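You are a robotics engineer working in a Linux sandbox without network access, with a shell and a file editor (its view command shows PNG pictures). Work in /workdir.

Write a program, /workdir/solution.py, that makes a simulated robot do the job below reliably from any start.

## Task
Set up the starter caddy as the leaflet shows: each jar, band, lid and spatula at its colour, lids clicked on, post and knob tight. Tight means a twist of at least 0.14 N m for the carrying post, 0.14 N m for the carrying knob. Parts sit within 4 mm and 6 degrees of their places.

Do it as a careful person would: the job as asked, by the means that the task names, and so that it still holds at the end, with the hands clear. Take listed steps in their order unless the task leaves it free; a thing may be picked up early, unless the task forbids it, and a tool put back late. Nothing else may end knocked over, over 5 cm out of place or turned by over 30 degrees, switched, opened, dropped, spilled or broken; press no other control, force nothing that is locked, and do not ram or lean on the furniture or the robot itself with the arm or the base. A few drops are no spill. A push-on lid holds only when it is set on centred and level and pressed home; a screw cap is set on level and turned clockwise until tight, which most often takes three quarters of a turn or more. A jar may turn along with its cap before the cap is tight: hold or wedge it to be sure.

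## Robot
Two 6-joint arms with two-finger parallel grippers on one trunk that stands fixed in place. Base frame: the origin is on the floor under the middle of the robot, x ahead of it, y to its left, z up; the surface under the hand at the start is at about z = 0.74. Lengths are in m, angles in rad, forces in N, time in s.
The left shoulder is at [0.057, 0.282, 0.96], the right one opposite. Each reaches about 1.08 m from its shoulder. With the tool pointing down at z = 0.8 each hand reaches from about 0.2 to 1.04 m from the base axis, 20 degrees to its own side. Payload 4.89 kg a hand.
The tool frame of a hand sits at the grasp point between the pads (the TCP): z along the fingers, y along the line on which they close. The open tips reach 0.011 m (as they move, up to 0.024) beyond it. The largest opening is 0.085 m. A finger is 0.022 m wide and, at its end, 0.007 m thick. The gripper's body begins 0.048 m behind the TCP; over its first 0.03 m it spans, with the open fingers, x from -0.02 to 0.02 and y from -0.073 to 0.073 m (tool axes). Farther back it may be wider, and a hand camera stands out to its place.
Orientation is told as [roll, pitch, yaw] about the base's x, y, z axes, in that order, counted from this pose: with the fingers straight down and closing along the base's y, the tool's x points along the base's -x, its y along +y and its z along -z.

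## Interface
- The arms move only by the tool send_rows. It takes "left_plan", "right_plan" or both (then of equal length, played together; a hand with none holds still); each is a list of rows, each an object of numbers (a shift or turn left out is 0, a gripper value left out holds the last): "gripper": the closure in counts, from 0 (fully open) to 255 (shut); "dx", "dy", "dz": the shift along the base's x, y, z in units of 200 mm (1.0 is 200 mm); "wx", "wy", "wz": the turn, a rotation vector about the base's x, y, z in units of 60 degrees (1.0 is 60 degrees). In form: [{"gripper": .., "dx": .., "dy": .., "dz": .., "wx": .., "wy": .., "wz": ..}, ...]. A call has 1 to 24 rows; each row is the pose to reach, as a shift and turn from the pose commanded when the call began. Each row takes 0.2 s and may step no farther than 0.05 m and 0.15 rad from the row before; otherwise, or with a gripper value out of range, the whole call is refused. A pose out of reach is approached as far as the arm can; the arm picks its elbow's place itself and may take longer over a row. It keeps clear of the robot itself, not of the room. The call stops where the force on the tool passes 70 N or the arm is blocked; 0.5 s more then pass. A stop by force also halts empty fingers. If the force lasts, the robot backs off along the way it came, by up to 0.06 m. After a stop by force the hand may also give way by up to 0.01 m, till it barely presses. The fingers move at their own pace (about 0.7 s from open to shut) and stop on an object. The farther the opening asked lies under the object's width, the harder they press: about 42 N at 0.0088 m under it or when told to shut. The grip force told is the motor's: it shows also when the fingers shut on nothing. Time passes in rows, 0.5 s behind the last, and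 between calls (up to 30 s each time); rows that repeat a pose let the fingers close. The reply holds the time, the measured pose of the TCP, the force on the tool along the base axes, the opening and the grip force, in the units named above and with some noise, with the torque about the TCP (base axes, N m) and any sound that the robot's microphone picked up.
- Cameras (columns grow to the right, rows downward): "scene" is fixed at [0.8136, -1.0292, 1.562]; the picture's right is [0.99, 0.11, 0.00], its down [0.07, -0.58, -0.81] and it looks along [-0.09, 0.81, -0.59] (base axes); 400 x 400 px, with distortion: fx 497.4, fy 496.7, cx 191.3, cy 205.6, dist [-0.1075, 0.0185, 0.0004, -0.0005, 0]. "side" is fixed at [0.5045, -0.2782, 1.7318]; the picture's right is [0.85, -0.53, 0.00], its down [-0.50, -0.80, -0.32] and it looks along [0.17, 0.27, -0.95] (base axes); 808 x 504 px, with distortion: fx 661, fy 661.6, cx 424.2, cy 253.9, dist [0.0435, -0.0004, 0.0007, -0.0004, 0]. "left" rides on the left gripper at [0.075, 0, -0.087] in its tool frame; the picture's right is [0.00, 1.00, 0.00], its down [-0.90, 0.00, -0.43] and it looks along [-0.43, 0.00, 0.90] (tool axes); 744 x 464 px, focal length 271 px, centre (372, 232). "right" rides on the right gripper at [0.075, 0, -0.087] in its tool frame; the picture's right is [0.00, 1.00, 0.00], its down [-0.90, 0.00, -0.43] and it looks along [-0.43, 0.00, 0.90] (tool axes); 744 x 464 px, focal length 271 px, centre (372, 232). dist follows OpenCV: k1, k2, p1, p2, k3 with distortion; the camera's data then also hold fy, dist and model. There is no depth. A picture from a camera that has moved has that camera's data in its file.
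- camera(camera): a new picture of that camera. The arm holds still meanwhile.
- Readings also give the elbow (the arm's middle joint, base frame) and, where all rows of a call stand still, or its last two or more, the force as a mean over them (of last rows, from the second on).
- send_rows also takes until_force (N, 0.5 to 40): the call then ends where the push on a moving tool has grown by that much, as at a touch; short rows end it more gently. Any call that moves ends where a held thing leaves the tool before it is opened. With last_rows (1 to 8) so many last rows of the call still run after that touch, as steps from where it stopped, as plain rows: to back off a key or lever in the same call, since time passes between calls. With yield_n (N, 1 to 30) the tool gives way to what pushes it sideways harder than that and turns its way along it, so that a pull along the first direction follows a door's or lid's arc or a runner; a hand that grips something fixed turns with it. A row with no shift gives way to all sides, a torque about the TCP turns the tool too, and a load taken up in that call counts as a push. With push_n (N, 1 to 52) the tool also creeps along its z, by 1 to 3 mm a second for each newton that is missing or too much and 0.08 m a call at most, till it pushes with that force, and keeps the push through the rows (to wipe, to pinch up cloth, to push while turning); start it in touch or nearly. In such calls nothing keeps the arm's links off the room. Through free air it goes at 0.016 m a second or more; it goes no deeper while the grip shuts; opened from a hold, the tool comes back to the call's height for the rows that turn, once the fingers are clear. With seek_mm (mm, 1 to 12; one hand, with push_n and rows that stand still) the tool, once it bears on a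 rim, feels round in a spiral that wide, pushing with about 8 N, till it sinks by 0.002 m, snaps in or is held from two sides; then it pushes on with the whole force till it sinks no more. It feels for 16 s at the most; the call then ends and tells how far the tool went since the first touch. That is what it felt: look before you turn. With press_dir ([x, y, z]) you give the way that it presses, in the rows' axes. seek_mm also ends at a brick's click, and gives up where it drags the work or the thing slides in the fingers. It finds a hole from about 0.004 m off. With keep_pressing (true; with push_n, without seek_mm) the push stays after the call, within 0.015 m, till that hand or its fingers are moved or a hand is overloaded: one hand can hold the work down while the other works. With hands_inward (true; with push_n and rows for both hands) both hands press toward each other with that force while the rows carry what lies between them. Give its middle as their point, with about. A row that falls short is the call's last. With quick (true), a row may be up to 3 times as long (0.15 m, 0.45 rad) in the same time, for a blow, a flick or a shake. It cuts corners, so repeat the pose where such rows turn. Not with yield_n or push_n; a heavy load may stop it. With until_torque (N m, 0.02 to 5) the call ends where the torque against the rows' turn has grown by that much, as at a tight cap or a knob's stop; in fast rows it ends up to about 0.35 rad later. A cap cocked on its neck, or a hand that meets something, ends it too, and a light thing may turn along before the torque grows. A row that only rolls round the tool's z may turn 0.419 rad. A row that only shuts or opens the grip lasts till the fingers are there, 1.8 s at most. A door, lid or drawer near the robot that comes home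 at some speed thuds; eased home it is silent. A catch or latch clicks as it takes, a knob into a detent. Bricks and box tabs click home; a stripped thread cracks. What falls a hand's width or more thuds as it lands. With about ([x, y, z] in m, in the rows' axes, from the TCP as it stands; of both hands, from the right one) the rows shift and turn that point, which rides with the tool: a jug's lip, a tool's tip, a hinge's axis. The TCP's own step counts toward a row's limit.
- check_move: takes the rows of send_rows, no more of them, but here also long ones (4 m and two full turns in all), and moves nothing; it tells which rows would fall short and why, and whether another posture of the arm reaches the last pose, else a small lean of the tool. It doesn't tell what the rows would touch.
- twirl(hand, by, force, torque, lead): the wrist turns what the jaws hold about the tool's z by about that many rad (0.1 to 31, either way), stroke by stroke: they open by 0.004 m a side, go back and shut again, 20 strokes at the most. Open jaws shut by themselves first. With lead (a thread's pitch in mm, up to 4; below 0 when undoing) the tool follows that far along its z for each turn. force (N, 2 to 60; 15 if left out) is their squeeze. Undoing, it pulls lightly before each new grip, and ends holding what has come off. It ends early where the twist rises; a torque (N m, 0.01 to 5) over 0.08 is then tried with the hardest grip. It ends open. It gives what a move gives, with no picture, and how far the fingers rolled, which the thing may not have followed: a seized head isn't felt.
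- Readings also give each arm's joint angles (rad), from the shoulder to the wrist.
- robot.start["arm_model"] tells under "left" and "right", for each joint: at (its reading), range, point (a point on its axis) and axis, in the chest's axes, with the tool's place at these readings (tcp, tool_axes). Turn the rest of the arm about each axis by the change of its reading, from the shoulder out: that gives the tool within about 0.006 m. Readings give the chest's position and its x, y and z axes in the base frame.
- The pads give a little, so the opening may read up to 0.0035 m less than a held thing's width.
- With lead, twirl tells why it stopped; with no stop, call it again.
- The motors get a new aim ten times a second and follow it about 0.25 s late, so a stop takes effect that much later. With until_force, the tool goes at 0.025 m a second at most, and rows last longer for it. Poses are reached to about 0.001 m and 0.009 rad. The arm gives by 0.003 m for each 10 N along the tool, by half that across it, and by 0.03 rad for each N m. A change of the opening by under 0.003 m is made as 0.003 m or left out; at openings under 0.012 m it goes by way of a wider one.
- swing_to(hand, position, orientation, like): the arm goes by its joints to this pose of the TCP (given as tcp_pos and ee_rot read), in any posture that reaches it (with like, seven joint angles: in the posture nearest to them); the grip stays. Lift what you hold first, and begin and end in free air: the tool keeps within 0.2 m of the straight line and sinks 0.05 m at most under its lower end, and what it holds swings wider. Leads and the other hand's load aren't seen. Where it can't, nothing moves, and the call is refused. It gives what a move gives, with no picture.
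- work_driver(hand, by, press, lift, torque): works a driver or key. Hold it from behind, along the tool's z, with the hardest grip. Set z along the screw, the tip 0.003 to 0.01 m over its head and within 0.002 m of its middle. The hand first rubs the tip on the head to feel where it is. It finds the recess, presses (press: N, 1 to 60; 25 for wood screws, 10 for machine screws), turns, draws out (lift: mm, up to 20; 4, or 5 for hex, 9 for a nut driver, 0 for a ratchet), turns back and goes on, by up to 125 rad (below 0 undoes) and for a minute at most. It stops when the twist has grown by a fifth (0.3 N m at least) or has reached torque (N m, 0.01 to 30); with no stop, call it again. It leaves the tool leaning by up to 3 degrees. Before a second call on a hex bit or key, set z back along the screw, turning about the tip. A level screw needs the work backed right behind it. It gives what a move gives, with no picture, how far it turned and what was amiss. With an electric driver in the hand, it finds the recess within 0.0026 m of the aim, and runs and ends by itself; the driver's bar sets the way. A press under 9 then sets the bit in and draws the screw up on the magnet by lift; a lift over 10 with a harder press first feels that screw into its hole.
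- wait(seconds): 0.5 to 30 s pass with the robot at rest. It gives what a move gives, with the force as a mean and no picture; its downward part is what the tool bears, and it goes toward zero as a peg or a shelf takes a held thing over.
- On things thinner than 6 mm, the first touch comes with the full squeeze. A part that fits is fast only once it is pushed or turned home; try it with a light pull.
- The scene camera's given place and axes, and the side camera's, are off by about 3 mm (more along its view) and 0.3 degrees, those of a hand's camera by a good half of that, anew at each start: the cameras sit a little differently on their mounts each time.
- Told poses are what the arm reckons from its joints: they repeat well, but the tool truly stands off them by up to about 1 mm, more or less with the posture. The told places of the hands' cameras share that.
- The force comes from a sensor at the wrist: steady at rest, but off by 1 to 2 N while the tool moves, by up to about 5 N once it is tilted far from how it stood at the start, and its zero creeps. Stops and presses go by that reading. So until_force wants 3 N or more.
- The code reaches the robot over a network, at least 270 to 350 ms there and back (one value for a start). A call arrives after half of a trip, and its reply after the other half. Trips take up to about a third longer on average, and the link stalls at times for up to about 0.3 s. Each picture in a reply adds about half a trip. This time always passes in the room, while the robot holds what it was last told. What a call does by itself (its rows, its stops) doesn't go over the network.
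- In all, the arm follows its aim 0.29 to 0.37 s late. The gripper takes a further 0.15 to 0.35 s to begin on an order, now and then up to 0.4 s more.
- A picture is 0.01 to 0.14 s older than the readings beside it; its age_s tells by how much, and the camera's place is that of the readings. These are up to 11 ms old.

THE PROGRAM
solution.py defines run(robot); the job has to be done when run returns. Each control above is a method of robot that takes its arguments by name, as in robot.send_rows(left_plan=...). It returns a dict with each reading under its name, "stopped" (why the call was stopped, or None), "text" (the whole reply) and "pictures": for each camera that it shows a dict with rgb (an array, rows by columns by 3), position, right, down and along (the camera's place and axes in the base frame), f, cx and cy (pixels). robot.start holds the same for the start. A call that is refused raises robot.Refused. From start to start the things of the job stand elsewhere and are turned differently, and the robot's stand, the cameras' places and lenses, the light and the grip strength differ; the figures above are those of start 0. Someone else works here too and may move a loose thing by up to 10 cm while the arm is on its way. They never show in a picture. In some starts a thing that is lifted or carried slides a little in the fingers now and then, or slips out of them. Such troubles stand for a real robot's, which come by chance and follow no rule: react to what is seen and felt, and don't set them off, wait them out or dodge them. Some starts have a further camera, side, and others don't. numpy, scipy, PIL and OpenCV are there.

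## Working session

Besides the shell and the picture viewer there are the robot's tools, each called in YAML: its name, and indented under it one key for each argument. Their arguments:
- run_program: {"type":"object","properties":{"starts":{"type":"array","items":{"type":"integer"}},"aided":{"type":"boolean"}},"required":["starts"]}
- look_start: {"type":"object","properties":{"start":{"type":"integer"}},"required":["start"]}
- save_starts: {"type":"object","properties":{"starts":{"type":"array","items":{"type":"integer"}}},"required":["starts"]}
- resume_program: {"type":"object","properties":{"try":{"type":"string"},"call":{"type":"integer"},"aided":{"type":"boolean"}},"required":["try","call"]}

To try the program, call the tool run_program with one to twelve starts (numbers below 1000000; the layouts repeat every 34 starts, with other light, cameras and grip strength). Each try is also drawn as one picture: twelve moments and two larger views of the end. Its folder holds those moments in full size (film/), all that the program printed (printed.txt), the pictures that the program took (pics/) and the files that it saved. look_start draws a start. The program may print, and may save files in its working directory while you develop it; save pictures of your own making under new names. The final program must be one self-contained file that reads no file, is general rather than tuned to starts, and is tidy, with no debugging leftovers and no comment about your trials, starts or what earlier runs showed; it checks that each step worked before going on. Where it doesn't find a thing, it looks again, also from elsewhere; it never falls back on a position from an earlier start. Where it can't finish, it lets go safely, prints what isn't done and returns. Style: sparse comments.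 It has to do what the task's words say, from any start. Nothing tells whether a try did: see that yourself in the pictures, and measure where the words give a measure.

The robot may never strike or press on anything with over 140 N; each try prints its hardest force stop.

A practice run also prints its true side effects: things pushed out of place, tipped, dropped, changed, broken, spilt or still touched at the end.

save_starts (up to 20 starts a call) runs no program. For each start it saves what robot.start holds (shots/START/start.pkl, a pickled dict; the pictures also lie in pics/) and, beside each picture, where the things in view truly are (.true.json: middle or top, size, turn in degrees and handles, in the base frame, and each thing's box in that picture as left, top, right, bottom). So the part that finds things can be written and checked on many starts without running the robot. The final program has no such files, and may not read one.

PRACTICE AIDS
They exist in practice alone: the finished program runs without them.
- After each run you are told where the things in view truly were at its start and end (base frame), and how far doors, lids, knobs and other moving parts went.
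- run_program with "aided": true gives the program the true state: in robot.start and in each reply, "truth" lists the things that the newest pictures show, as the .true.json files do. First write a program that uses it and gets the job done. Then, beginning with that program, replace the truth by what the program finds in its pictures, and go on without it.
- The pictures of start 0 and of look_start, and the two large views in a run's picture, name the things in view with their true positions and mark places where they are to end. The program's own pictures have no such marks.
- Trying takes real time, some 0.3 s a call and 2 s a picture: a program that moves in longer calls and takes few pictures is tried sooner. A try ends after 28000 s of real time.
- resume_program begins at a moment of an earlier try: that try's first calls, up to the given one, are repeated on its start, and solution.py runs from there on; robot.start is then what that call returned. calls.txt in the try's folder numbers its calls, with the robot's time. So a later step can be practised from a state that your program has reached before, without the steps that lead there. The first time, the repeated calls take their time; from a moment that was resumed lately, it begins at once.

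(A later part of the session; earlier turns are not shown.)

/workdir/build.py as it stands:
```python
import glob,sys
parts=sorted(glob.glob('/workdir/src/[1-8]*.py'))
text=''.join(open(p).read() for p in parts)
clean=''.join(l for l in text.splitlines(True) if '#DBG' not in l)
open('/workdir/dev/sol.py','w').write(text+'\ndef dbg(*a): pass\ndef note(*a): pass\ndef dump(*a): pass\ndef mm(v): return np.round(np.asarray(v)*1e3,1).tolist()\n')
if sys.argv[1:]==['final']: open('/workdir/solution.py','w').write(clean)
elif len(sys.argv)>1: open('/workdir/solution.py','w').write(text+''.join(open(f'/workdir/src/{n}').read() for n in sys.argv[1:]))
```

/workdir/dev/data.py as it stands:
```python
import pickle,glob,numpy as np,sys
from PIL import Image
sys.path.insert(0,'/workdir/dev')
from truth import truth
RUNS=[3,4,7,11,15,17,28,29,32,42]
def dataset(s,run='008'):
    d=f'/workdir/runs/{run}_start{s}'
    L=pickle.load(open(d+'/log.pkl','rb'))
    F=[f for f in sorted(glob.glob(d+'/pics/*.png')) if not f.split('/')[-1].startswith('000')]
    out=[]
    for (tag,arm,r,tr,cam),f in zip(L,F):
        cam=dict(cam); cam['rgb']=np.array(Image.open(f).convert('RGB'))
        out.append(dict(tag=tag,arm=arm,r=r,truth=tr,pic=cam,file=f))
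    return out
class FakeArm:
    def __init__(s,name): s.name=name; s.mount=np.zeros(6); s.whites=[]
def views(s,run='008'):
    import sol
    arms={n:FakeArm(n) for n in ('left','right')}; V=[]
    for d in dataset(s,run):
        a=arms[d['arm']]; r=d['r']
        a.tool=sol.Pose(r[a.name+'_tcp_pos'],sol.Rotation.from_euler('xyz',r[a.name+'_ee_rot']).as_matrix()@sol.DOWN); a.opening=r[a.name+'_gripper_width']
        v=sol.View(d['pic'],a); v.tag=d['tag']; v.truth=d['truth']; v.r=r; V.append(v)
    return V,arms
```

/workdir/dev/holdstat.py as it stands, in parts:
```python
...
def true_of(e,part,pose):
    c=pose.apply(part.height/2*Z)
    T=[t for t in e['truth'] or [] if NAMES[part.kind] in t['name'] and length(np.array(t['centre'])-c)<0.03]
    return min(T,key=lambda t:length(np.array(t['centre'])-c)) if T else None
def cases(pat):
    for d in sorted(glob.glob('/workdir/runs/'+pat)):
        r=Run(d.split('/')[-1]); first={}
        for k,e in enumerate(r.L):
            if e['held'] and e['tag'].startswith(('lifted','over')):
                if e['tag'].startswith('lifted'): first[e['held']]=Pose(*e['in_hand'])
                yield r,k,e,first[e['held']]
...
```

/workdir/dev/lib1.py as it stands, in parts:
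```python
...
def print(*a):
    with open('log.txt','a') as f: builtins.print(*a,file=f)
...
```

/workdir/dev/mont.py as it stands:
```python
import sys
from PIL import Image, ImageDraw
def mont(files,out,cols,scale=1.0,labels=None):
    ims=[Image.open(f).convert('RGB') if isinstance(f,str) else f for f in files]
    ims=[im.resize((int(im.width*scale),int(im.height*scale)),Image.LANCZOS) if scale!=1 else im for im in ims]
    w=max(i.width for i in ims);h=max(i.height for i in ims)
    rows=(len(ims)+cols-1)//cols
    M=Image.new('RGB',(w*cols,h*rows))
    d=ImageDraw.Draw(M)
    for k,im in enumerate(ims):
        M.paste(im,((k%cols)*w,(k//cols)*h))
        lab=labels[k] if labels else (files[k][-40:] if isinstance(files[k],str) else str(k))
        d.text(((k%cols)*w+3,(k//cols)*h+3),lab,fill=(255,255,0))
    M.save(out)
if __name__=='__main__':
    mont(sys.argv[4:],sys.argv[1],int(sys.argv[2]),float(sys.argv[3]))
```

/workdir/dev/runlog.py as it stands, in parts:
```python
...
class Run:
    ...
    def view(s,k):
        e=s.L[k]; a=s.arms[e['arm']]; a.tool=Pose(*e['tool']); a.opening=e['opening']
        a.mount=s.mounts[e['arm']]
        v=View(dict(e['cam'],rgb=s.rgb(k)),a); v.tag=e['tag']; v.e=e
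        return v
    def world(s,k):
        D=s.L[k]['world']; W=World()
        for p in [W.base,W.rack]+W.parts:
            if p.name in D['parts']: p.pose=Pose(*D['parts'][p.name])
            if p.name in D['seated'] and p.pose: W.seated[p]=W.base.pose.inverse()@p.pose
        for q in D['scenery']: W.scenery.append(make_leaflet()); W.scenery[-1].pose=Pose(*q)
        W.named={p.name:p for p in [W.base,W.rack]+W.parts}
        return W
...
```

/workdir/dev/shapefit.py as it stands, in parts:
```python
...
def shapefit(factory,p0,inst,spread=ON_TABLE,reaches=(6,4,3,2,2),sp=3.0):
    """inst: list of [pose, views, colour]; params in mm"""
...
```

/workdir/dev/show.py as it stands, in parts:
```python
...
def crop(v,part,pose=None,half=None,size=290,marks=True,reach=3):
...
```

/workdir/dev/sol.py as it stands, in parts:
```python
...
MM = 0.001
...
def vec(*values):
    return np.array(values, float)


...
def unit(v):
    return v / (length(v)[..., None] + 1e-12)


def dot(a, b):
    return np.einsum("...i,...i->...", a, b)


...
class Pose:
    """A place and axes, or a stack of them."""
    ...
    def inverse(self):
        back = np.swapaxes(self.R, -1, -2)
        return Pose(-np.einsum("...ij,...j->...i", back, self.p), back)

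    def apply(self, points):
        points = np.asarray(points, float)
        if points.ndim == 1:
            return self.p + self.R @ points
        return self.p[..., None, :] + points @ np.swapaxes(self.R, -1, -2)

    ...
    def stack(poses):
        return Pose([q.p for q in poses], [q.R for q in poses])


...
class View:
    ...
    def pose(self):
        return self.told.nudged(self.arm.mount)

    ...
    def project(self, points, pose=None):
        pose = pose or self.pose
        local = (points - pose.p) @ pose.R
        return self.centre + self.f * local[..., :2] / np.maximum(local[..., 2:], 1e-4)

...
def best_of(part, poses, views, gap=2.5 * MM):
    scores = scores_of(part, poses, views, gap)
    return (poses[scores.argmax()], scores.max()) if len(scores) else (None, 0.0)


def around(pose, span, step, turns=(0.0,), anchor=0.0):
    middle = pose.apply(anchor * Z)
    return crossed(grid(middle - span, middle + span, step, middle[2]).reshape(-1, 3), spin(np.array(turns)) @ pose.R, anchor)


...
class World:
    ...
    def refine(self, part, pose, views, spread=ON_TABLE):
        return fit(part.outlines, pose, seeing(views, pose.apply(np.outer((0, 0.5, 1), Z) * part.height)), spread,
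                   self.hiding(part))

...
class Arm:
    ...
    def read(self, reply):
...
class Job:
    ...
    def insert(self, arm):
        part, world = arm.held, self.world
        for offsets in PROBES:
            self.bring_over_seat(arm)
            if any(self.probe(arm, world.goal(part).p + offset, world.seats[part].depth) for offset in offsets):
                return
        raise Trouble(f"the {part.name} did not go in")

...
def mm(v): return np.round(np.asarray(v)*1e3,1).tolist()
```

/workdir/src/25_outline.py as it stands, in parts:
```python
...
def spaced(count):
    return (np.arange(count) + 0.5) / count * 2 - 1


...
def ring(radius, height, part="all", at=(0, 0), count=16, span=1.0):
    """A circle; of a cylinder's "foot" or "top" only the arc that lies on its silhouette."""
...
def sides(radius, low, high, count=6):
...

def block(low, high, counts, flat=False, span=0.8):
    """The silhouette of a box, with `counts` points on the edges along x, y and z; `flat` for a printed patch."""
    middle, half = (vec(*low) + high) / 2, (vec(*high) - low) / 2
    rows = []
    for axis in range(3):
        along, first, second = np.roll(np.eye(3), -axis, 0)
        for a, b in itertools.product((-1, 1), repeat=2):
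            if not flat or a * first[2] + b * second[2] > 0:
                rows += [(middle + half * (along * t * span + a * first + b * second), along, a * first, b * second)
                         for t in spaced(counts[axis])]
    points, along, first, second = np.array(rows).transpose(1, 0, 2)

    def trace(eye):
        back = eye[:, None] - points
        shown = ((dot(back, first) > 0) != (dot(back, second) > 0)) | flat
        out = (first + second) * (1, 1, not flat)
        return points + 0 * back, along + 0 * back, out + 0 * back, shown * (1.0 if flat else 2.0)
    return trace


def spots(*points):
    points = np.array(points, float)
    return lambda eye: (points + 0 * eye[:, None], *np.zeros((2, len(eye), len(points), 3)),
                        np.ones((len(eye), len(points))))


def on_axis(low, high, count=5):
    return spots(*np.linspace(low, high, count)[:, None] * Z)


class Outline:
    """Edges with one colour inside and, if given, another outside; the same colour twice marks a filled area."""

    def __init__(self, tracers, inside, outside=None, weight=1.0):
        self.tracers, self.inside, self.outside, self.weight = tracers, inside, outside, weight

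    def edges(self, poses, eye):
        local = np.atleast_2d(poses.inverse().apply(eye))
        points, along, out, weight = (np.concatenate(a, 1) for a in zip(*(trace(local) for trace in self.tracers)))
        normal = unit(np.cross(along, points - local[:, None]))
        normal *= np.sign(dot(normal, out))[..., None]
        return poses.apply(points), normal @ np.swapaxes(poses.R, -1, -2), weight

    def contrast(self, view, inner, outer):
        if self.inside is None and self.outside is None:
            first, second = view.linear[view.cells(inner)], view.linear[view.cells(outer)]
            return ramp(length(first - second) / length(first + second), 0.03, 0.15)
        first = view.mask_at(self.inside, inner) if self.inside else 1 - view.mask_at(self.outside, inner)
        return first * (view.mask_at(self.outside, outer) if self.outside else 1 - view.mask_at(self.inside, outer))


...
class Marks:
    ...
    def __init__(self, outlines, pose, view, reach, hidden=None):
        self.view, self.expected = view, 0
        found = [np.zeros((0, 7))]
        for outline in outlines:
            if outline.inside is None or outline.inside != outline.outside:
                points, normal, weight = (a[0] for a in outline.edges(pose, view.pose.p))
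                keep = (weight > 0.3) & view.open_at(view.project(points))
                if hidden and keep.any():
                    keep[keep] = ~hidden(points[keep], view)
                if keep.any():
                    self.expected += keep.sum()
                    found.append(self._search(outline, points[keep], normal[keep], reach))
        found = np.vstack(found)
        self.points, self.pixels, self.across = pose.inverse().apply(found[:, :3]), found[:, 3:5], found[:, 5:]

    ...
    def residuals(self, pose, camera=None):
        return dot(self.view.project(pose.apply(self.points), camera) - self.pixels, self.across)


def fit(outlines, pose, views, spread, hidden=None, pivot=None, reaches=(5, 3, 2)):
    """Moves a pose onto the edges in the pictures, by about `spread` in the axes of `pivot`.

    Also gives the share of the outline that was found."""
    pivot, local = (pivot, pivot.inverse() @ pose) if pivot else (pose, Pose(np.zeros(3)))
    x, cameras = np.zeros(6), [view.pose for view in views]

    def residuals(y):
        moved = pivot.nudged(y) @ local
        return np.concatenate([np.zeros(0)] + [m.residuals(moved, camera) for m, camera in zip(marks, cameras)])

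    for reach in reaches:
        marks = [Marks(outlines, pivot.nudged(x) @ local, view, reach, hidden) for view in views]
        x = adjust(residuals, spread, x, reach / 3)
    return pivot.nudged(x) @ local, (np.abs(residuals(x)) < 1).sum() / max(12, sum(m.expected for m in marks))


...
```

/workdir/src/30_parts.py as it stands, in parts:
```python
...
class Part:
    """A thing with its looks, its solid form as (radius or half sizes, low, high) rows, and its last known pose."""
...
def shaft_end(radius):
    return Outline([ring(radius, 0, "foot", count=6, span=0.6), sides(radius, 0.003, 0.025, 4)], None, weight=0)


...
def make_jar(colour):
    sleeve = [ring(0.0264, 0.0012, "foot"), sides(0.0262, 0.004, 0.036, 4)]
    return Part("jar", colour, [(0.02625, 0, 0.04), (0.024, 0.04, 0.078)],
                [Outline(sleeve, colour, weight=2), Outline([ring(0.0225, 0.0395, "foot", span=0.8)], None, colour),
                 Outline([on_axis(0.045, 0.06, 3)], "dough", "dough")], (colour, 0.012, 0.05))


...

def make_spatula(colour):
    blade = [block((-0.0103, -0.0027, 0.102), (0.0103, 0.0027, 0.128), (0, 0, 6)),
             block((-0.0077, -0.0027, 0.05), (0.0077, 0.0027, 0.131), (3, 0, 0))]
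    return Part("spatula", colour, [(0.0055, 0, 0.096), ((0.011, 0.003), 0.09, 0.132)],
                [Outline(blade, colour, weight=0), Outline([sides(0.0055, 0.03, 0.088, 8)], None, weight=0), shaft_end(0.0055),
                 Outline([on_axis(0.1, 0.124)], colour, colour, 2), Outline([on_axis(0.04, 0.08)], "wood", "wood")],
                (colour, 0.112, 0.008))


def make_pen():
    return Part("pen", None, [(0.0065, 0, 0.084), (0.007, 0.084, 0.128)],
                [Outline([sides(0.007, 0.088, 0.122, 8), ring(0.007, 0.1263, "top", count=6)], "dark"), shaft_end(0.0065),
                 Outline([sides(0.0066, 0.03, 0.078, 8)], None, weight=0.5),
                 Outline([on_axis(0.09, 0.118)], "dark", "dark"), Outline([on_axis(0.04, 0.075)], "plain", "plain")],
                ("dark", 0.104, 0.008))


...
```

```bash
cd /workdir; ls dev runs; cat dev/runlog.py dev/holdstat.py dev/show.py
```

```text
dev:
colstat.py
data.py
geo.py
holdstat.py
lib0.py
lib1.py
mont.py
plantest.py
runlog.py
shapefit.py
show.py
sol.py
truth.py
wd.py

runs:
003_start0
004_start2
005_start12
007_start0
008_start11
008_start15
008_start17
008_start28
008_start29
008_start3
008_start32
008_start4
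008_start42
008_start7
009_start29
010_start1
010_start2
010_start29
010_start5
011_start2
012_start12
012_start2
012_start6
013_start35
013_start37
013_start38
013_start43
013_start48
013_start54
013_start56
013_start58
013_start61
013_start65
013_start66
013_start68
import sys,glob,pickle;sys.path.insert(0,'/workdir/dev')
from PIL import Image
from sol import *
from show import *
from data import FakeArm
class Run:
    def __init__(s,name):
        s.d=glob.glob(f'/workdir/runs/{name}')[0]
        s.L=pickle.load(open(s.d+'/log.pkl','rb'))
        s.F=[f for f in sorted(glob.glob(s.d+'/pics/*.png'),key=lambda f:int(f.split('/')[-1].split('_')[0])) if not f.split('/')[-1].startswith('000')]
        s.F=s.F[-len(s.L):]
        s.arms={n:FakeArm(n) for n in ('left','right')}
        s.mounts={n:[x for x in s.L if x['arm']==n][-1]['mount'] for n in s.arms if any(x['arm']==n for x in s.L)}
        for k in range(min(6,len(s.L))): s.view(k)
    def recalibrate(s):
        W=s.world(14)
        for n,a in s.arms.items():
            V=[s.view(k) for k in s.find('calib') if s.L[k]['arm']==n]
            calibrate(a,W.base.outlines,W.base.pose,V); s.mounts[n]=a.mount
        return s
    def find(s,text): return [k for k,e in enumerate(s.L) if text in e['tag']]
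    def rgb(s,k): return np.array(Image.open(s.F[k]).convert('RGB'))
    def view(s,k):
        e=s.L[k]; a=s.arms[e['arm']]; a.tool=Pose(*e['tool']); a.opening=e['opening']
        a.mount=s.mounts[e['arm']]
        v=View(dict(e['cam'],rgb=s.rgb(k)),a); v.tag=e['tag']; v.e=e
        return v
    def world(s,k):
        D=s.L[k]['world']; W=World()
        for p in [W.base,W.rack]+W.parts:
            if p.name in D['parts']: p.pose=Pose(*D['parts'][p.name])
            if p.name in D['seated'] and p.pose: W.seated[p]=W.base.pose.inverse()@p.pose
        for q in D['scenery']: W.scenery.append(make_leaflet()); W.scenery[-1].pose=Pose(*q)
        W.named={p.name:p for p in [W.base,W.rack]+W.parts}
        return W
    def sheet(s,ks,out='/tmp/a.png',cols=3,box=(122,30,622,380),scale=1):
        ims=[]
        for k in ks:
            im=Image.fromarray(s.rgb(k)).crop(box); im=im.resize((int(im.width*scale),int(im.height*scale)),Image.LANCZOS)
            ImageDraw.Draw(im).text((3,3),f"{k} {s.L[k]['tag']}",fill=(255,0,255)); ims.append(im)
        mont(ims,out,cols)
if __name__=='__main__':
    r=Run(sys.argv[1]); r.sheet([k for t in sys.argv[2:] for k in ([int(t)] if t.isdigit() else r.find(t))])
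import sys,glob;sys.path.insert(0,'/workdir/dev')
from runlog import *
NAMES={'jar':'starter jar','band':'level band','spatula':'jar spatula','lid':'jar lid','pen':'marker pen','thermometer':'long thermometer','post':'post','knob':'knob'}
def true_of(e,part,pose):
    c=pose.apply(part.height/2*Z)
    T=[t for t in e['truth'] or [] if NAMES[part.kind] in t['name'] and length(np.array(t['centre'])-c)<0.03]
    return min(T,key=lambda t:length(np.array(t['centre'])-c)) if T else None
def cases(pat):
    for d in sorted(glob.glob('/workdir/runs/'+pat)):
        r=Run(d.split('/')[-1]); first={}
        for k,e in enumerate(r.L):
            if e['held'] and e['tag'].startswith(('lifted','over')):
                if e['tag'].startswith('lifted'): first[e['held']]=Pose(*e['in_hand'])
                yield r,k,e,first[e['held']]
if __name__=='__main__':
    W=World(); N={p.name:p for p in W.parts}; n=0; miss=0; rows=[]
    for r,k,e,ih in cases(sys.argv[1]):
        part=N[e['held']]; tool=Pose(*e['tool']); pose=tool@ih; t=true_of(e,part,pose)
        if not t: miss+=1; continue
        n+=1; d=(np.array(t['centre'])-pose.apply(part.height/2*Z))@tool.R*1e3; tilt=math.degrees(math.acos(min(1,pose.R[2,2])))
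        rows.append((part.kind,*d,t['tilt']-tilt))
        if length(d)>2.2 or abs(t['tilt']-tilt)>1.6: print(r.d[-7:],k,e['tag'],np.round(d,1),'tilt',t['tilt'],round(tilt,1),'lean',round(math.degrees(math.acos(-tool.R[2,2]))))
    print(n,miss)
    for kind in NAMES:
        a=np.array([x[1:] for x in rows if x[0]==kind])
        if len(a): print(kind,len(a),np.round(np.median(a,0),1),np.round(np.median(np.abs(a-np.median(a,0)),0)*1.5,1))
import numpy as np,cv2
from PIL import Image,ImageDraw
from mont import mont
def crop(v,part,pose=None,half=None,size=290,marks=True,reach=3):
    import sol
    pose=pose or part.pose
    c=v.project(pose.apply([0,0,part.height/2]))
    P=np.vstack([v.project(o.edges(pose,v.pose.p)[0][0]) for o in part.outlines])
    c=(P.min(0)+P.max(0))/2
    half=half or max(15,(P.max(0)-P.min(0)).max()/2+8); k=size/(2*half)
    M=np.array([[k,0,size/2-k*c[0]],[0,k,size/2-k*c[1]]])
    im=Image.fromarray(cv2.warpAffine(v.rgb,M,(size,size),flags=cv2.INTER_CUBIC)); d=ImageDraw.Draw(im)
    for o in part.outlines:
        p,n,w=o.edges(pose,v.pose.p)
        for q in v.project(p[0][w[0]>0.3]):
            u=M@[*q,1]; d.ellipse([u[0]-1,u[1]-1,u[0]+1,u[1]+1],fill=(0,255,255))
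    if marks:
        for q in sol.Marks(part.outlines,pose,v,reach).pixels:
            u=M@[*q,1]; d.point([(u[0],u[1]),(u[0]+1,u[1]),(u[0],u[1]+1),(u[0]+1,u[1]+1)],fill=(255,0,255))
    return im
def best_views(V,pose,n,h=0.0):
    ok=[v for v in V if v.open_at(v.project(pose.p+[0,0,h]))]
    return sorted(ok,key=lambda v:np.linalg.norm(v.pose.p-pose.p))[:n]
def top(P,size=(290,370),lines=()):
    im=np.full((size[1],size[0],3),255,np.uint8); k=size[0]/1.1
    f=lambda p:(int((p[0]-.3)*k),int((.7-p[1])*k))
    for p in P:
        c=cv2.applyColorMap(np.uint8([[np.clip((p[2]-.74)/.28,0,1)*255]]),cv2.COLORMAP_JET)[0,0][::-1]
        cv2.circle(im,f(p),1,[int(x) for x in c],-1)
    for L in lines: cv2.polylines(im,[np.array([f(p) for p in L],np.int32)],True,(0,0,0))
    return Image.fromarray(im)
```

View /workdir/start0/pics/000_side.png

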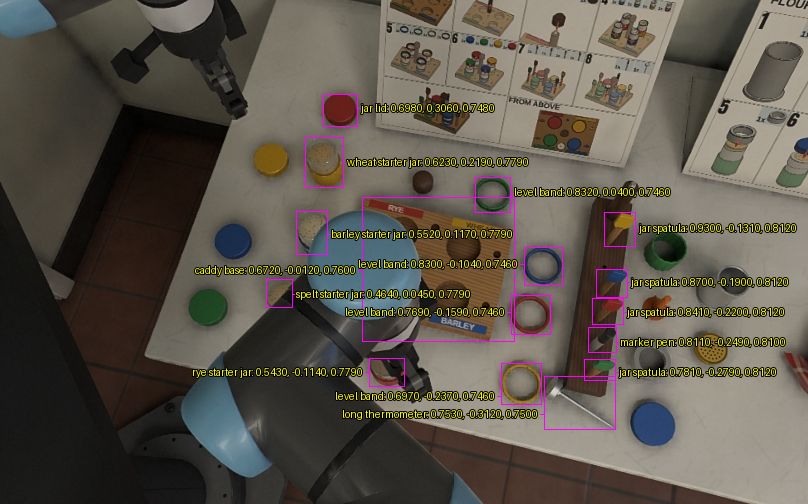

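```bash
cd /workdir && cat dev/data.py dev/wd.py dev/truth.py; ls /tmp/w; ls runs/013_start56; head -60 runs/013_start56/log.txt
```

```text
import pickle,glob,numpy as np,sys
from PIL import Image
sys.path.insert(0,'/workdir/dev')
from truth import truth
RUNS=[3,4,7,11,15,17,28,29,32,42]
def dataset(s,run='008'):
    d=f'/workdir/runs/{run}_start{s}'
    L=pickle.load(open(d+'/log.pkl','rb'))
    F=[f for f in sorted(glob.glob(d+'/pics/*.png')) if not f.split('/')[-1].startswith('000')]
    out=[]
    for (tag,arm,r,tr,cam),f in zip(L,F):
        cam=dict(cam); cam['rgb']=np.array(Image.open(f).convert('RGB'))
        out.append(dict(tag=tag,arm=arm,r=r,truth=tr,pic=cam,file=f))
    return out
class FakeArm:
    def __init__(s,name): s.name=name; s.mount=np.zeros(6); s.whites=[]
def views(s,run='008'):
    import sol
    arms={n:FakeArm(n) for n in ('left','right')}; V=[]
    for d in dataset(s,run):
        a=arms[d['arm']]; r=d['r']
        a.tool=sol.Pose(r[a.name+'_tcp_pos'],sol.Rotation.from_euler('xyz',r[a.name+'_ee_rot']).as_matrix()@sol.DOWN); a.opening=r[a.name+'_gripper_width']
        v=sol.View(d['pic'],a); v.tag=d['tag']; v.truth=d['truth']; v.r=r; V.append(v)
    return V,arms
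import sys,time;sys.path.insert(0,'dev')
from data import *
from sol import *
from show import *
import os
def world(s):
    V,arms=views(s); W=World(); D=pickle.load(open(f'/tmp/w/{s}.pkl','rb'))
    for p in [W.base,W.rack]+W.parts:
        if p.name in D['parts']: p.pose=Pose(*D['parts'][p.name])
    for q in D['scenery']: W.scenery.append(make_leaflet()); W.scenery[-1].pose=Pose(*q)
    for n,a in arms.items(): calibrate(a,W.base.outlines,W.base.pose,[v for v in V if v.arm is a and v.tag=='calib'])
    return V,W
if __name__=='__main__':
  ims=[]
  for s in map(int,sys.argv[1:]):
    V,W=world(s); th=W.thermometer; t=[t for t in truth(s) if 'thermo' in t['name']][0]; c=np.array(t['centre'])
    R=spin(np.arange(0,360,1)*DEG)@turn(t['tilt']*DEG*Y)
    pose,sc=best_of(th,Pose(c-0.055*R[:,:,2],R),V,1.5*MM)
    pose,sc=best_of(th,around(pose,2*MM,MM,np.arange(-2,3)*DEG,0.05),V,1.5*MM)
    g=lambda q:[round(float(likeness([o],Pose([q.p],[q.R]),V,1.5*MM)[0]),2) for o in th.outlines]
    print(s,'true',g(pose),round(sc,2),'found',g(th.pose),np.round(W.distance(th.pose.apply([[0,0,0],[0,0,.05],[0,0,.105]]),(th,)),3))
    for v in best_views(V,th.pose,3,0.01): ims.append(crop(v,th,size=245))
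  mont(ims,'/tmp/a.png',6)
import json,glob
def truth(i):
    T={}
    for f in glob.glob(f'/workdir/shots/{i%34}/pics/*.true.json'):
        for th in json.load(open(f))['things']: T[(th['name'],tuple(th['centre']))]=th
    return list(T.values())
11.pkl
15.pkl
17.pkl
28.pkl
29.pkl
3.pkl
32.pkl
4.pkl
42.pkl
7.pkl
calls.txt
film
film.png
log.pkl
log.txt
pics
printed.txt
solution.py
world.pkl
base 0.44 leaflets 2
calib left [-1.9, -0.2, -1.2, -0.8, 1.3, 1.2] [697.4, -30.6, 740.0]
calib right [2.2, 0.4, 1.8, 1.7, 1.4, 0.0] [699.7, -30.5, 740.0]
found blue spatula 0.8
found green spatula 0.84
found yellow spatula 0.94
found red spatula 0.77
found post 0.82
found pen 0.84
found blue jar 0.72
found green jar 0.79
found yellow jar 0.7
found red jar 0.72
found blue band 0.82
found green band 0.8
found yellow band 0.58
found red band 0.62
found blue lid 0.52
found green lid 0.83
found yellow lid 0.85
found red lid 0.83
found knob 0.94
post t 76 right lean 15 w 22.0 40.0 cost 0.6
  sight 14 0.74 0.7 [1.6, -0.2, 0.0] tilt [1.9, 0.2]
  gripped 21.5 31.9 [-0.0, 0.1, 0.3]
  hold 16 0.62 [-0.3, 0.6, -0.0] | slid 0.84 0.56 [-1.0, 0.3, 7.2] -0.9 
  hold 17 0.72 [-0.0, 0.2, -0.1] | slid 0.65 0.5 [11.9, -0.5, -5.9] 5.7 
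  base 0.96 [0.2, 0.1] 0.0
  probe [0.4, -0.1] 4 True height 0.7 of 9.0 [-0.3, 0.7] [0.8, 3.1, 0.7]
  base 0.92 [-0.1, -0.3] 0.1
  twirl 202 [698.4, -30.8, 883.8] ['fingers rolled: 17.244', 'strokes: 7']
  slow 0.5 []
  slow -0.27 ['stopped in row 11 (right hand): the torque grew by the amount asked; the commanded pose is now the measured one']
  twirl 240 [699.6, -30.5, 884.3] ['fingers rolled: 0.0', 'strokes: 2', 'stopped: the twist at the wrist rose to the torque asked for']
  base 0.93 [-0.4, 0.3] -0.1
  done 19 0.8 [0.1, 0.1, 0.7] [0.5, 0.1]
knob t 242 right lean 0 w 34.0 52.0 cost 0.1
  sight 20 0.78 0.79 [-0.1, -0.0, 0.0] tilt [0.0, 0.0]
  gripped 33.5 33.4 [-1.0, -0.6, -0.4]
  hold 21 0.61 [-0.4, 0.4, -0.1] | slid 0.53 0.61 [-0.3, 0.4, -0.5] -0.7 
  hold 22 0.36 [-0.1, -0.0, 0.0] | slid 0.41 0.41 [1.3, -0.1, 1.3] 11.7 
  base 0.93 [0.0, -0.3] -0.0
  probe [-0.1, -0.6] 4 True height 0.1 of 4.7 [0.0, -0.3] [0.2, -0.2, 1.2]
  twirl 345 [697.8, -30.9, 925.5] ['fingers rolled: 17.453', 'strokes: 7']
  twirl 410 [698.2, -31.4, 921.8] ['fingers rolled: 15.708', 'strokes: 6']
  slow 0.5 []
  slow 0.5 []
  slow 0.5 []
  twirl 457 [698.0, -30.8, 922.2] ['fingers rolled: 0.209', 'strokes: 1']
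  twirl 472 [697.6, -31.1, 922.4] ['fingers rolled: 0.489', 'strokes: 2', 'stopped: the twist at the wrist rose to the torque asked for']
  base 0.93 [-0.2, 0.0] -1.9
  done 23 0.4 [0.1, -0.2, -0.2] [-1.5, 1.1]
blue jar t 474 right lean 0 w 48.0 66.0 cost 0.5
  sight 24 0.8 0.72 [2.1, 0.4, 0.0] tilt [0.0, 0.0]
  gripped 47.5 36.5 [0.3, -0.1, 0.0]
  hold 25 0.85 [0.0, 0.2, 0.0] | slid 0.84 0.78 [-0.4, 0.2, 1.8] 0.2 
  hold 26 0.88 [-0.0, 0.0, 0.0] | slid 0.77 0.8 [-1.2, -0.1, 4.7] 0.8 
  base 1.0 [-0.1, -0.1] -0.0
  probe [-0.3, 0.1] 4 True height 0.1 of 18.0 [-1.0, 0.6] [0.2, -1.1, 0.8]
  base 0.98 [0.0, 0.4] 0.0
```

```bash
cd /workdir && cp -r src dev/src4 && python - <<'E'
import re
p='src/25_outline.py'; s=open(p).read()
s=s.replace('''    """Edges with one colour inside and, if given, another outside; the same colour twice marks a filled area."""

    def __init__(self, tracers, inside, outside=None, weight=1.0):
        self.tracers, self.inside, self.outside, self.weight = tracers, inside, outside, weight
''','''    """Edges with one colour inside and, if given, another outside; the same colour twice marks a filled area.

    The weight counts in searching; only exact outlines count in measuring."""

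    def __init__(self, tracers, inside, outside=None, weight=1.0, exact=True):
        self.tracers, self.inside, self.outside, self.weight = tracers, inside, outside, weight
        self.filled = inside is not None and inside == outside
        self.exact = exact and not self.filled
''')
s=s.replace("            if outline.inside is None or outline.inside != outline.outside:\n","            if outline.exact:\n")
s=s.replace("(np.abs(residuals(x)) < 1).sum() / max(12","np.exp(-0.7 * residuals(x) ** 2).sum() / max(12")
open(p,'w').write(s)
p='src/30_parts.py'; s=open(p).read()
s=s.replace('''    sleeve = [ring(0.0264, 0.0012, "foot"), sides(0.0262, 0.004, 0.036, 4)]
''','''    sleeve = [ring(0.0264, 0.0012, "foot"), sides(0.0262, 0.003, 0.038, 6)]
''')
s=s.replace('''[Outline(sleeve, colour, weight=2), Outline([ring(0.0225, 0.0395, "foot", span=0.8)], None, colour),
''','''[Outline(sleeve, colour, weight=2), Outline([ring(0.0225, 0.0395, "foot", span=0.8)], None, colour, exact=False),
''')
open(p,'w').write(s)
E
python build.py && cat > dev/holdpics.py <<'E'
import sys;sys.path.insert(0,'/workdir/dev')
from holdstat import *
kind=sys.argv[1]; ims=[]; W=World(); N={p.name:p for p in W.parts}
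for r,k,e,ih in cases('013_*'):
    part=N[e['held']]
    if part.kind==kind and e['tag'].startswith('over'):
        v=r.view(k); pose=v.tool@ih
        im=crop(v,part,pose,size=245); ImageDraw.Draw(im).text((2,2),f"{r.d[-2:]} {k} lean {round(math.degrees(math.asin(pose.R[:,2]@v.tool.R[:,0])))}",fill=(255,255,0)); ims.append(im)
ims=ims[::max(1,len(ims)//12)][:12]
mont(ims,'/tmp/a.png',6)
E
rm -f /tmp/a.png; python dev/holdpics.py spatula; cp /tmp/a.png /tmp/b.png; python dev/holdpics.py post; python - <<'E'
from PIL import Image
a,b=Image.open('/tmp/a.png'),Image.open('/tmp/b.png'); c=Image.new('RGB',(a.width,a.height+b.height)); c.paste(b,(0,0)); c.paste(a,(0,b.height)); c.save('/tmp/a.png')
E
```

```text
(no output)
```

View /tmp/a.png

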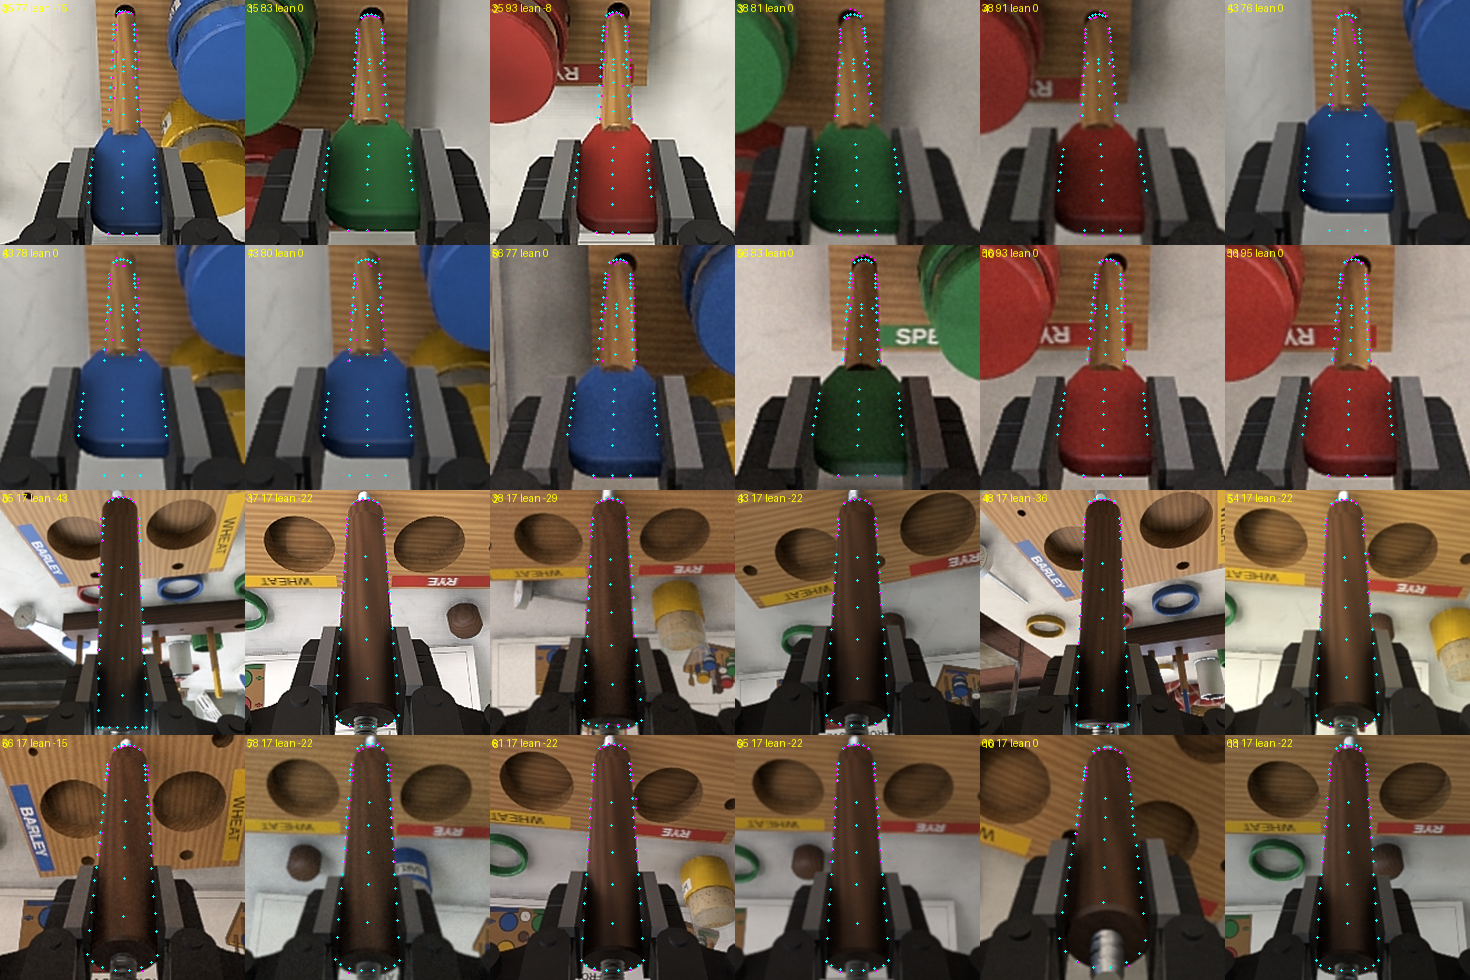

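```bash
cd /workdir && cat dev/shapefit.py; cat > /tmp/rect.py <<'E'
import sys;sys.path.insert(0,'/workdir/dev')
from holdstat import *
ims=[]
for name in ('013_start56','013_start58','013_start38'):
    r=Run(name)
    for k,e in enumerate(r.L):
        if e['tag'].startswith('done') and 'spatula' in e['tag']:
            W=r.world(k); part=W.named[e['tag'][5:]]; v=r.view(k)
            t=true_of(e,part,part.pose)
            pose,q=W.refine(part,part.pose,[v],vec(0.002,0.002,0,0.02,0.02,0))
            eye=pose.inverse().apply(v.pose.p)
            s=np.sign(eye[1])
            xs,zs=np.meshgrid(np.arange(-20,20,.125)*MM,np.arange(140,80,-.125)*MM)
            P=pose.apply(np.stack([xs,0*xs+s*0.003,zs],-1).reshape(-1,3)); px=v.project(P).reshape(*xs.shape,2).astype(np.float32)
            im=cv2.remap(v.rgb,px[...,0],px[...,1],cv2.INTER_CUBIC)
            for z in range(80,141,10): im[max(0,min(479,(140-z)*8)),::4]=(255,0,255)
            for x in range(-10,11,10): im[::4,(x+20)*8]=(255,0,255)
            im=Image.fromarray(im); ImageDraw.Draw(im).text((2,2),f"{name[-2:]} {k} {np.round(eye*1e3)}",fill=(255,255,0)); ims.append(im)
mont(ims[:8],'/tmp/a.png',4)
E
rm -f /tmp/a.png; python /tmp/rect.py
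```

```text
import sys;sys.path.insert(0,'/workdir/dev')
from sol import *
def shapefit(factory,p0,inst,spread=ON_TABLE,reaches=(6,4,3,2,2),sp=3.0):
    """inst: list of [pose, views, colour]; params in mm"""
    p=np.array(p0,float); free=np.flatnonzero(spread)
    for reach in reaches:
        obs=[]
        for i,(pose,vs,c) in enumerate(inst):
            for k,o in enumerate(factory(p*MM,c)):
                for v in vs:
                    m=Marks([o],pose,v,reach)
                    if len(m.points):
                        P=o.edges(pose,v.pose.p)[0][0]
                        idx=length(pose.apply(m.points)[:,None]-P).argmin(1)
                        obs.append((i,k,v,v.pose,idx,m.pixels,m.across))
        n=len(p)
        def poses(x):
            out=[]
            for i,(pose,_,_) in enumerate(inst):
                six=np.zeros(6); six[free]=x[n+i*len(free):n+(i+1)*len(free)]; out.append(pose.nudged(six))
            return out
        def res(x):
            Ps=poses(x); O=[factory(p*MM+x[:n],c) for _,_,c in inst]
            return np.concatenate([dot(v.project(O[i][k].edges(Ps[i],cam.p)[0][0][idx],cam)-px,ac) for i,k,v,cam,idx,px,ac in obs])
        x=adjust(res,np.concatenate([np.full(n,sp*MM)]+[spread[free]]*len(inst)),np.zeros(n+len(free)*len(inst)),reach/3,2)
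        r=res(x)
        for it,q in zip(inst,poses(x)): it[0]=q
        p=p+x[:n]*1e3
    print(np.round(p,2).tolist(),'n',len(r),'med|r|',round(np.median(np.abs(r)),2))
    return p
```

View /tmp/a.png

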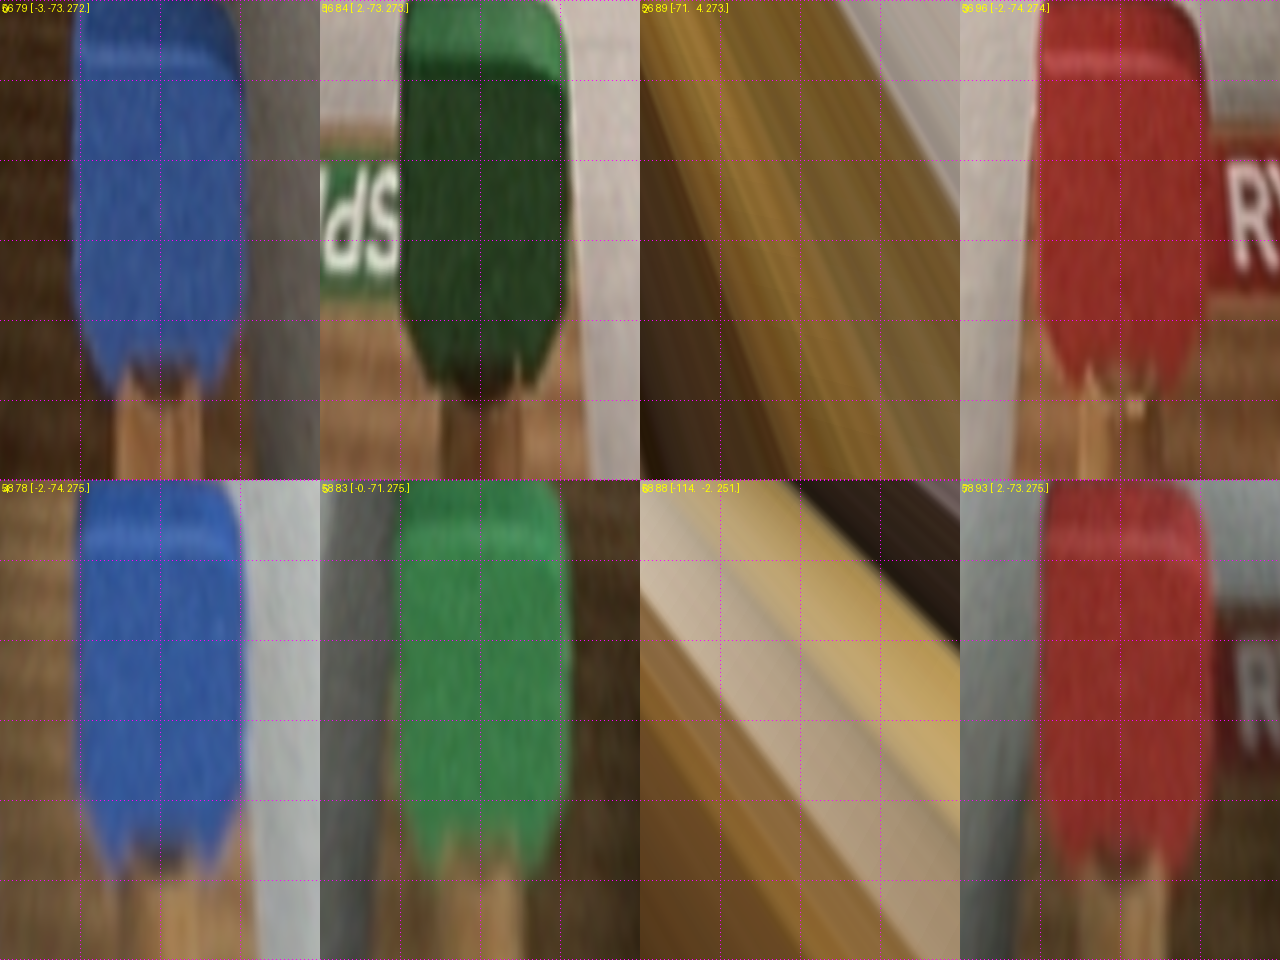

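```bash
cd /workdir && python - <<'E'
p='src/25_outline.py'; s=open(p).read()
a=s.index('def block('); b=s.index('def spots(')
s=s[:a]+'''def creases(rows, flat=False):
    """Rows of a point, its edge's direction and the two faces that meet there; shown where one of them faces the eye."""
    points, along, first, second = np.array(rows).transpose(1, 0, 2)

    def trace(eye):
        back = eye[:, None] - points
        shown = ((dot(back, first) > 0) != (dot(back, second) > 0)) | flat
        out = (first + second) * (1, 1, not flat)
        return points + 0 * back, along + 0 * back, out + 0 * back, shown * (1.0 if flat else 2.0)
    return trace


def block(low, high, counts, flat=False, span=0.8):
    """The silhouette of a box, with `counts` points on the edges along x, y and z; `flat` for a printed patch."""
    middle, half = (vec(*low) + high) / 2, (vec(*high) - low) / 2
    rows = []
    for axis in range(3):
        along, first, second = np.roll(np.eye(3), -axis, 0)
        for a, b in itertools.product((-1, 1), repeat=2):
            if not flat or a * first[2] + b * second[2] > 0:
                rows += [(middle + half * (along * t * span + a * first + b * second), along, a * first, b * second)
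                         for t in spaced(counts[axis])]
    return creases(rows, flat)


def plate(first, last, count):
    """The silhouette of a straight edge of a plate and of its mirror images in x and y."""
    first, last = vec(*first), vec(*last)
    along = unit(last - first)
    return creases([np.array([(first + last + t * (last - first)) / 2, along, np.cross(Y, along), Y]) * (*corner, 1)
                    for corner in itertools.product((-1, 1), repeat=2) for t in spaced(count)])


'''+s[b:]
open(p,'w').write(s)
p='src/30_parts.py'; s=open(p).read()
a=s.index('def make_spatula('); b=s.index('def make_pen(')
s=s[:a]+'''def make_spatula(colour):
    blade = [plate((0.0072, 0.0027, 0.092), (0.0102, 0.0027, 0.099), 3), plate((0.0104, 0.0027, 0.102), (0.0104, 0.0027, 0.126), 5),
             plate((0.005, 0.0027, 0.1312), (0, 0.0027, 0.1312), 2)]
    return Part("spatula", colour, [(0.0055, 0, 0.096), ((0.011, 0.003), 0.09, 0.132)],
                [Outline([on_axis(0.1, 0.124)], colour, colour), Outline([on_axis(0.04, 0.08)], "wood", "wood"),
                 Outline(blade, colour, weight=2), Outline([sides(0.0055, 0.03, 0.086, 8)], None, weight=0.5), shaft_end(0.0055)],
                (colour, 0.112, 0.008))


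'''+s[b:]
open(p,'w').write(s)
E
python build.py && cat > /tmp/sf.py <<'E'
import sys;sys.path.insert(0,'/workdir/dev')
from holdstat import *
from shapefit import shapefit
inst=[]
for d in sorted(glob.glob('runs/013_*'))[:12]:
    r=Run(d.split('/')[-1])
    for k,e in enumerate(r.L):
        if e['tag'].startswith('sight ') and 'spatula' in e['tag'] and r.L[k+1]['tag'].startswith('sight2'):
            W=r.world(k); part=W.named[e['tag'][6:]]; V=[r.view(k),r.view(k+1)]
            t=true_of(e,part,part.pose)
            if not t: continue
            tp=Pose([*t['centre'][:2],0.746],part.pose.R)
            cand=around(part.pose,6*MM,MM); 
            pose,sc=best_of(part,cand,V,1.5*MM)
            f,q=W.refine(part,pose,V,vec(.002,.002,0,.005,.005,.03))
            print(d[-2:],k,mm(part.pose.p-tp.p)[:2],round(sc,2),mm(pose.p-tp.p)[:2],round(q,2),mm(f.apply(.066*Z)-tp.p)[:2],t['tilt'],mm(f.R[:2,2]))
            if len(inst)<24: inst.append([f,V,part.colour])
def fac(p,c): return [Outline([plate((p[0],p[1],.092),(p[2],p[1],.099),3),plate((p[3],p[1],.102),(p[4],p[1],.126),5),plate((.005,p[1],p[5]),(0,p[1],p[5]),2)],c),Outline([sides(p[6],.03,.086,8)],None)]
shapefit(fac,[7.2,2.7,10.2,10.4,10.4,131.2,5.5],inst,vec(.002,.002,0,.002,.002,.02),reaches=(3,2,2),sp=1)
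E
python /tmp/sf.py
```

```text
35 74 [-0.6, -0.5] 0.82 [1.4, 0.5] 0.82 [0.6, 0.5] 0 [-2.2, 0.4]
35 80 [-0.8, -0.2] 0.94 [0.2, 0.8] 0.92 [0.2, 0.3] 0 [0.2, 2.4]
35 85 [0.7, 0.4] 0.94 [-0.3, 0.4] 0.91 [0.5, 1.0] 0 [1.4, 2.9]
35 90 [-0.4, -0.1] 0.9 [0.6, 0.9] 0.88 [0.5, 0.9] 0 [-2.1, 0.5]
38 73 [2.1, -2.6] 0.91 [1.1, -1.6] 0.85 [0.5, -2.0] 0 [-1.4, 0.6]
38 78 [1.0, -1.9] 0.94 [-0.0, -1.9] 0.9 [0.1, -1.7] 0 [0.6, 3.0]
38 83 [1.0, -1.8] 0.94 [-2.0, -1.8] 0.9 [-0.3, -1.6] 0 [1.6, 2.2]
38 88 [2.0, -1.8] 0.92 [1.0, -0.8] 0.86 [0.2, -1.3] 0 [-1.5, 2.1]
43 72 [3.0, -2.2] 0.94 [-1.0, -1.2] 0.86 [-1.3, -0.7] 0 [-2.6, 0.9]
48 74 [0.7, -1.4] 0.93 [1.7, -0.4] 0.88 [1.3, -0.8] 0 [-0.7, 1.3]
56 73 [-0.6, 0.1] 0.93 [1.4, 0.1] 0.89 [2.0, -0.1] 0 [-0.4, 1.4]
56 80 [-1.2, -0.8] 0.94 [0.8, -0.8] 0.9 [1.4, -0.6] 0 [2.3, 0.8]
56 85 [-1.7, 0.1] 0.88 [0.3, -0.9] 0.9 [1.0, -1.0] 0 [-1.4, -0.6]
56 90 [-0.8, 0.1] 0.93 [2.2, 0.1] 0.83 [2.0, -0.1] 0 [-3.5, 2.4]
58 74 [-0.6, -1.3] 0.94 [1.4, -0.3] 0.83 [0.9, -0.4] 0 [-0.8, 0.1]
58 79 [0.3, -1.6] 0.94 [2.3, 0.4] 0.91 [1.9, -0.2] 0 [-1.6, 2.4]
58 84 [0.5, -1.5] 0.75 [-0.5, 0.5] 0.84 [-0.2, -0.7] 0 [2.1, 1.6]
58 89 [0.1, -0.4] 0.91 [1.1, 0.6] 0.84 [1.4, 0.5] 0 [-1.9, 0.6]
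68 72 [-2.2, -0.2] 0.94 [0.8, -0.2] 0.9 [1.2, -0.2] 0 [-0.4, 1.7]
68 77 [-2.1, -0.3] 0.94 [0.9, -0.3] 0.9 [1.4, -0.3] 0 [-1.0, 2.8]
68 82 [-2.3, -0.9] 0.92 [-0.3, 0.1] 0.92 [0.7, 0.4] 0 [-1.5, 4.6]
68 87 [-2.6, -0.1] 0.92 [0.4, -0.1] 0.87 [0.6, 0.1] 0 [-3.1, 3.6]
[7.53, 2.39, 10.27, 10.83, 10.75, 131.6, 5.49] n 1543 med|r| 0.19
```

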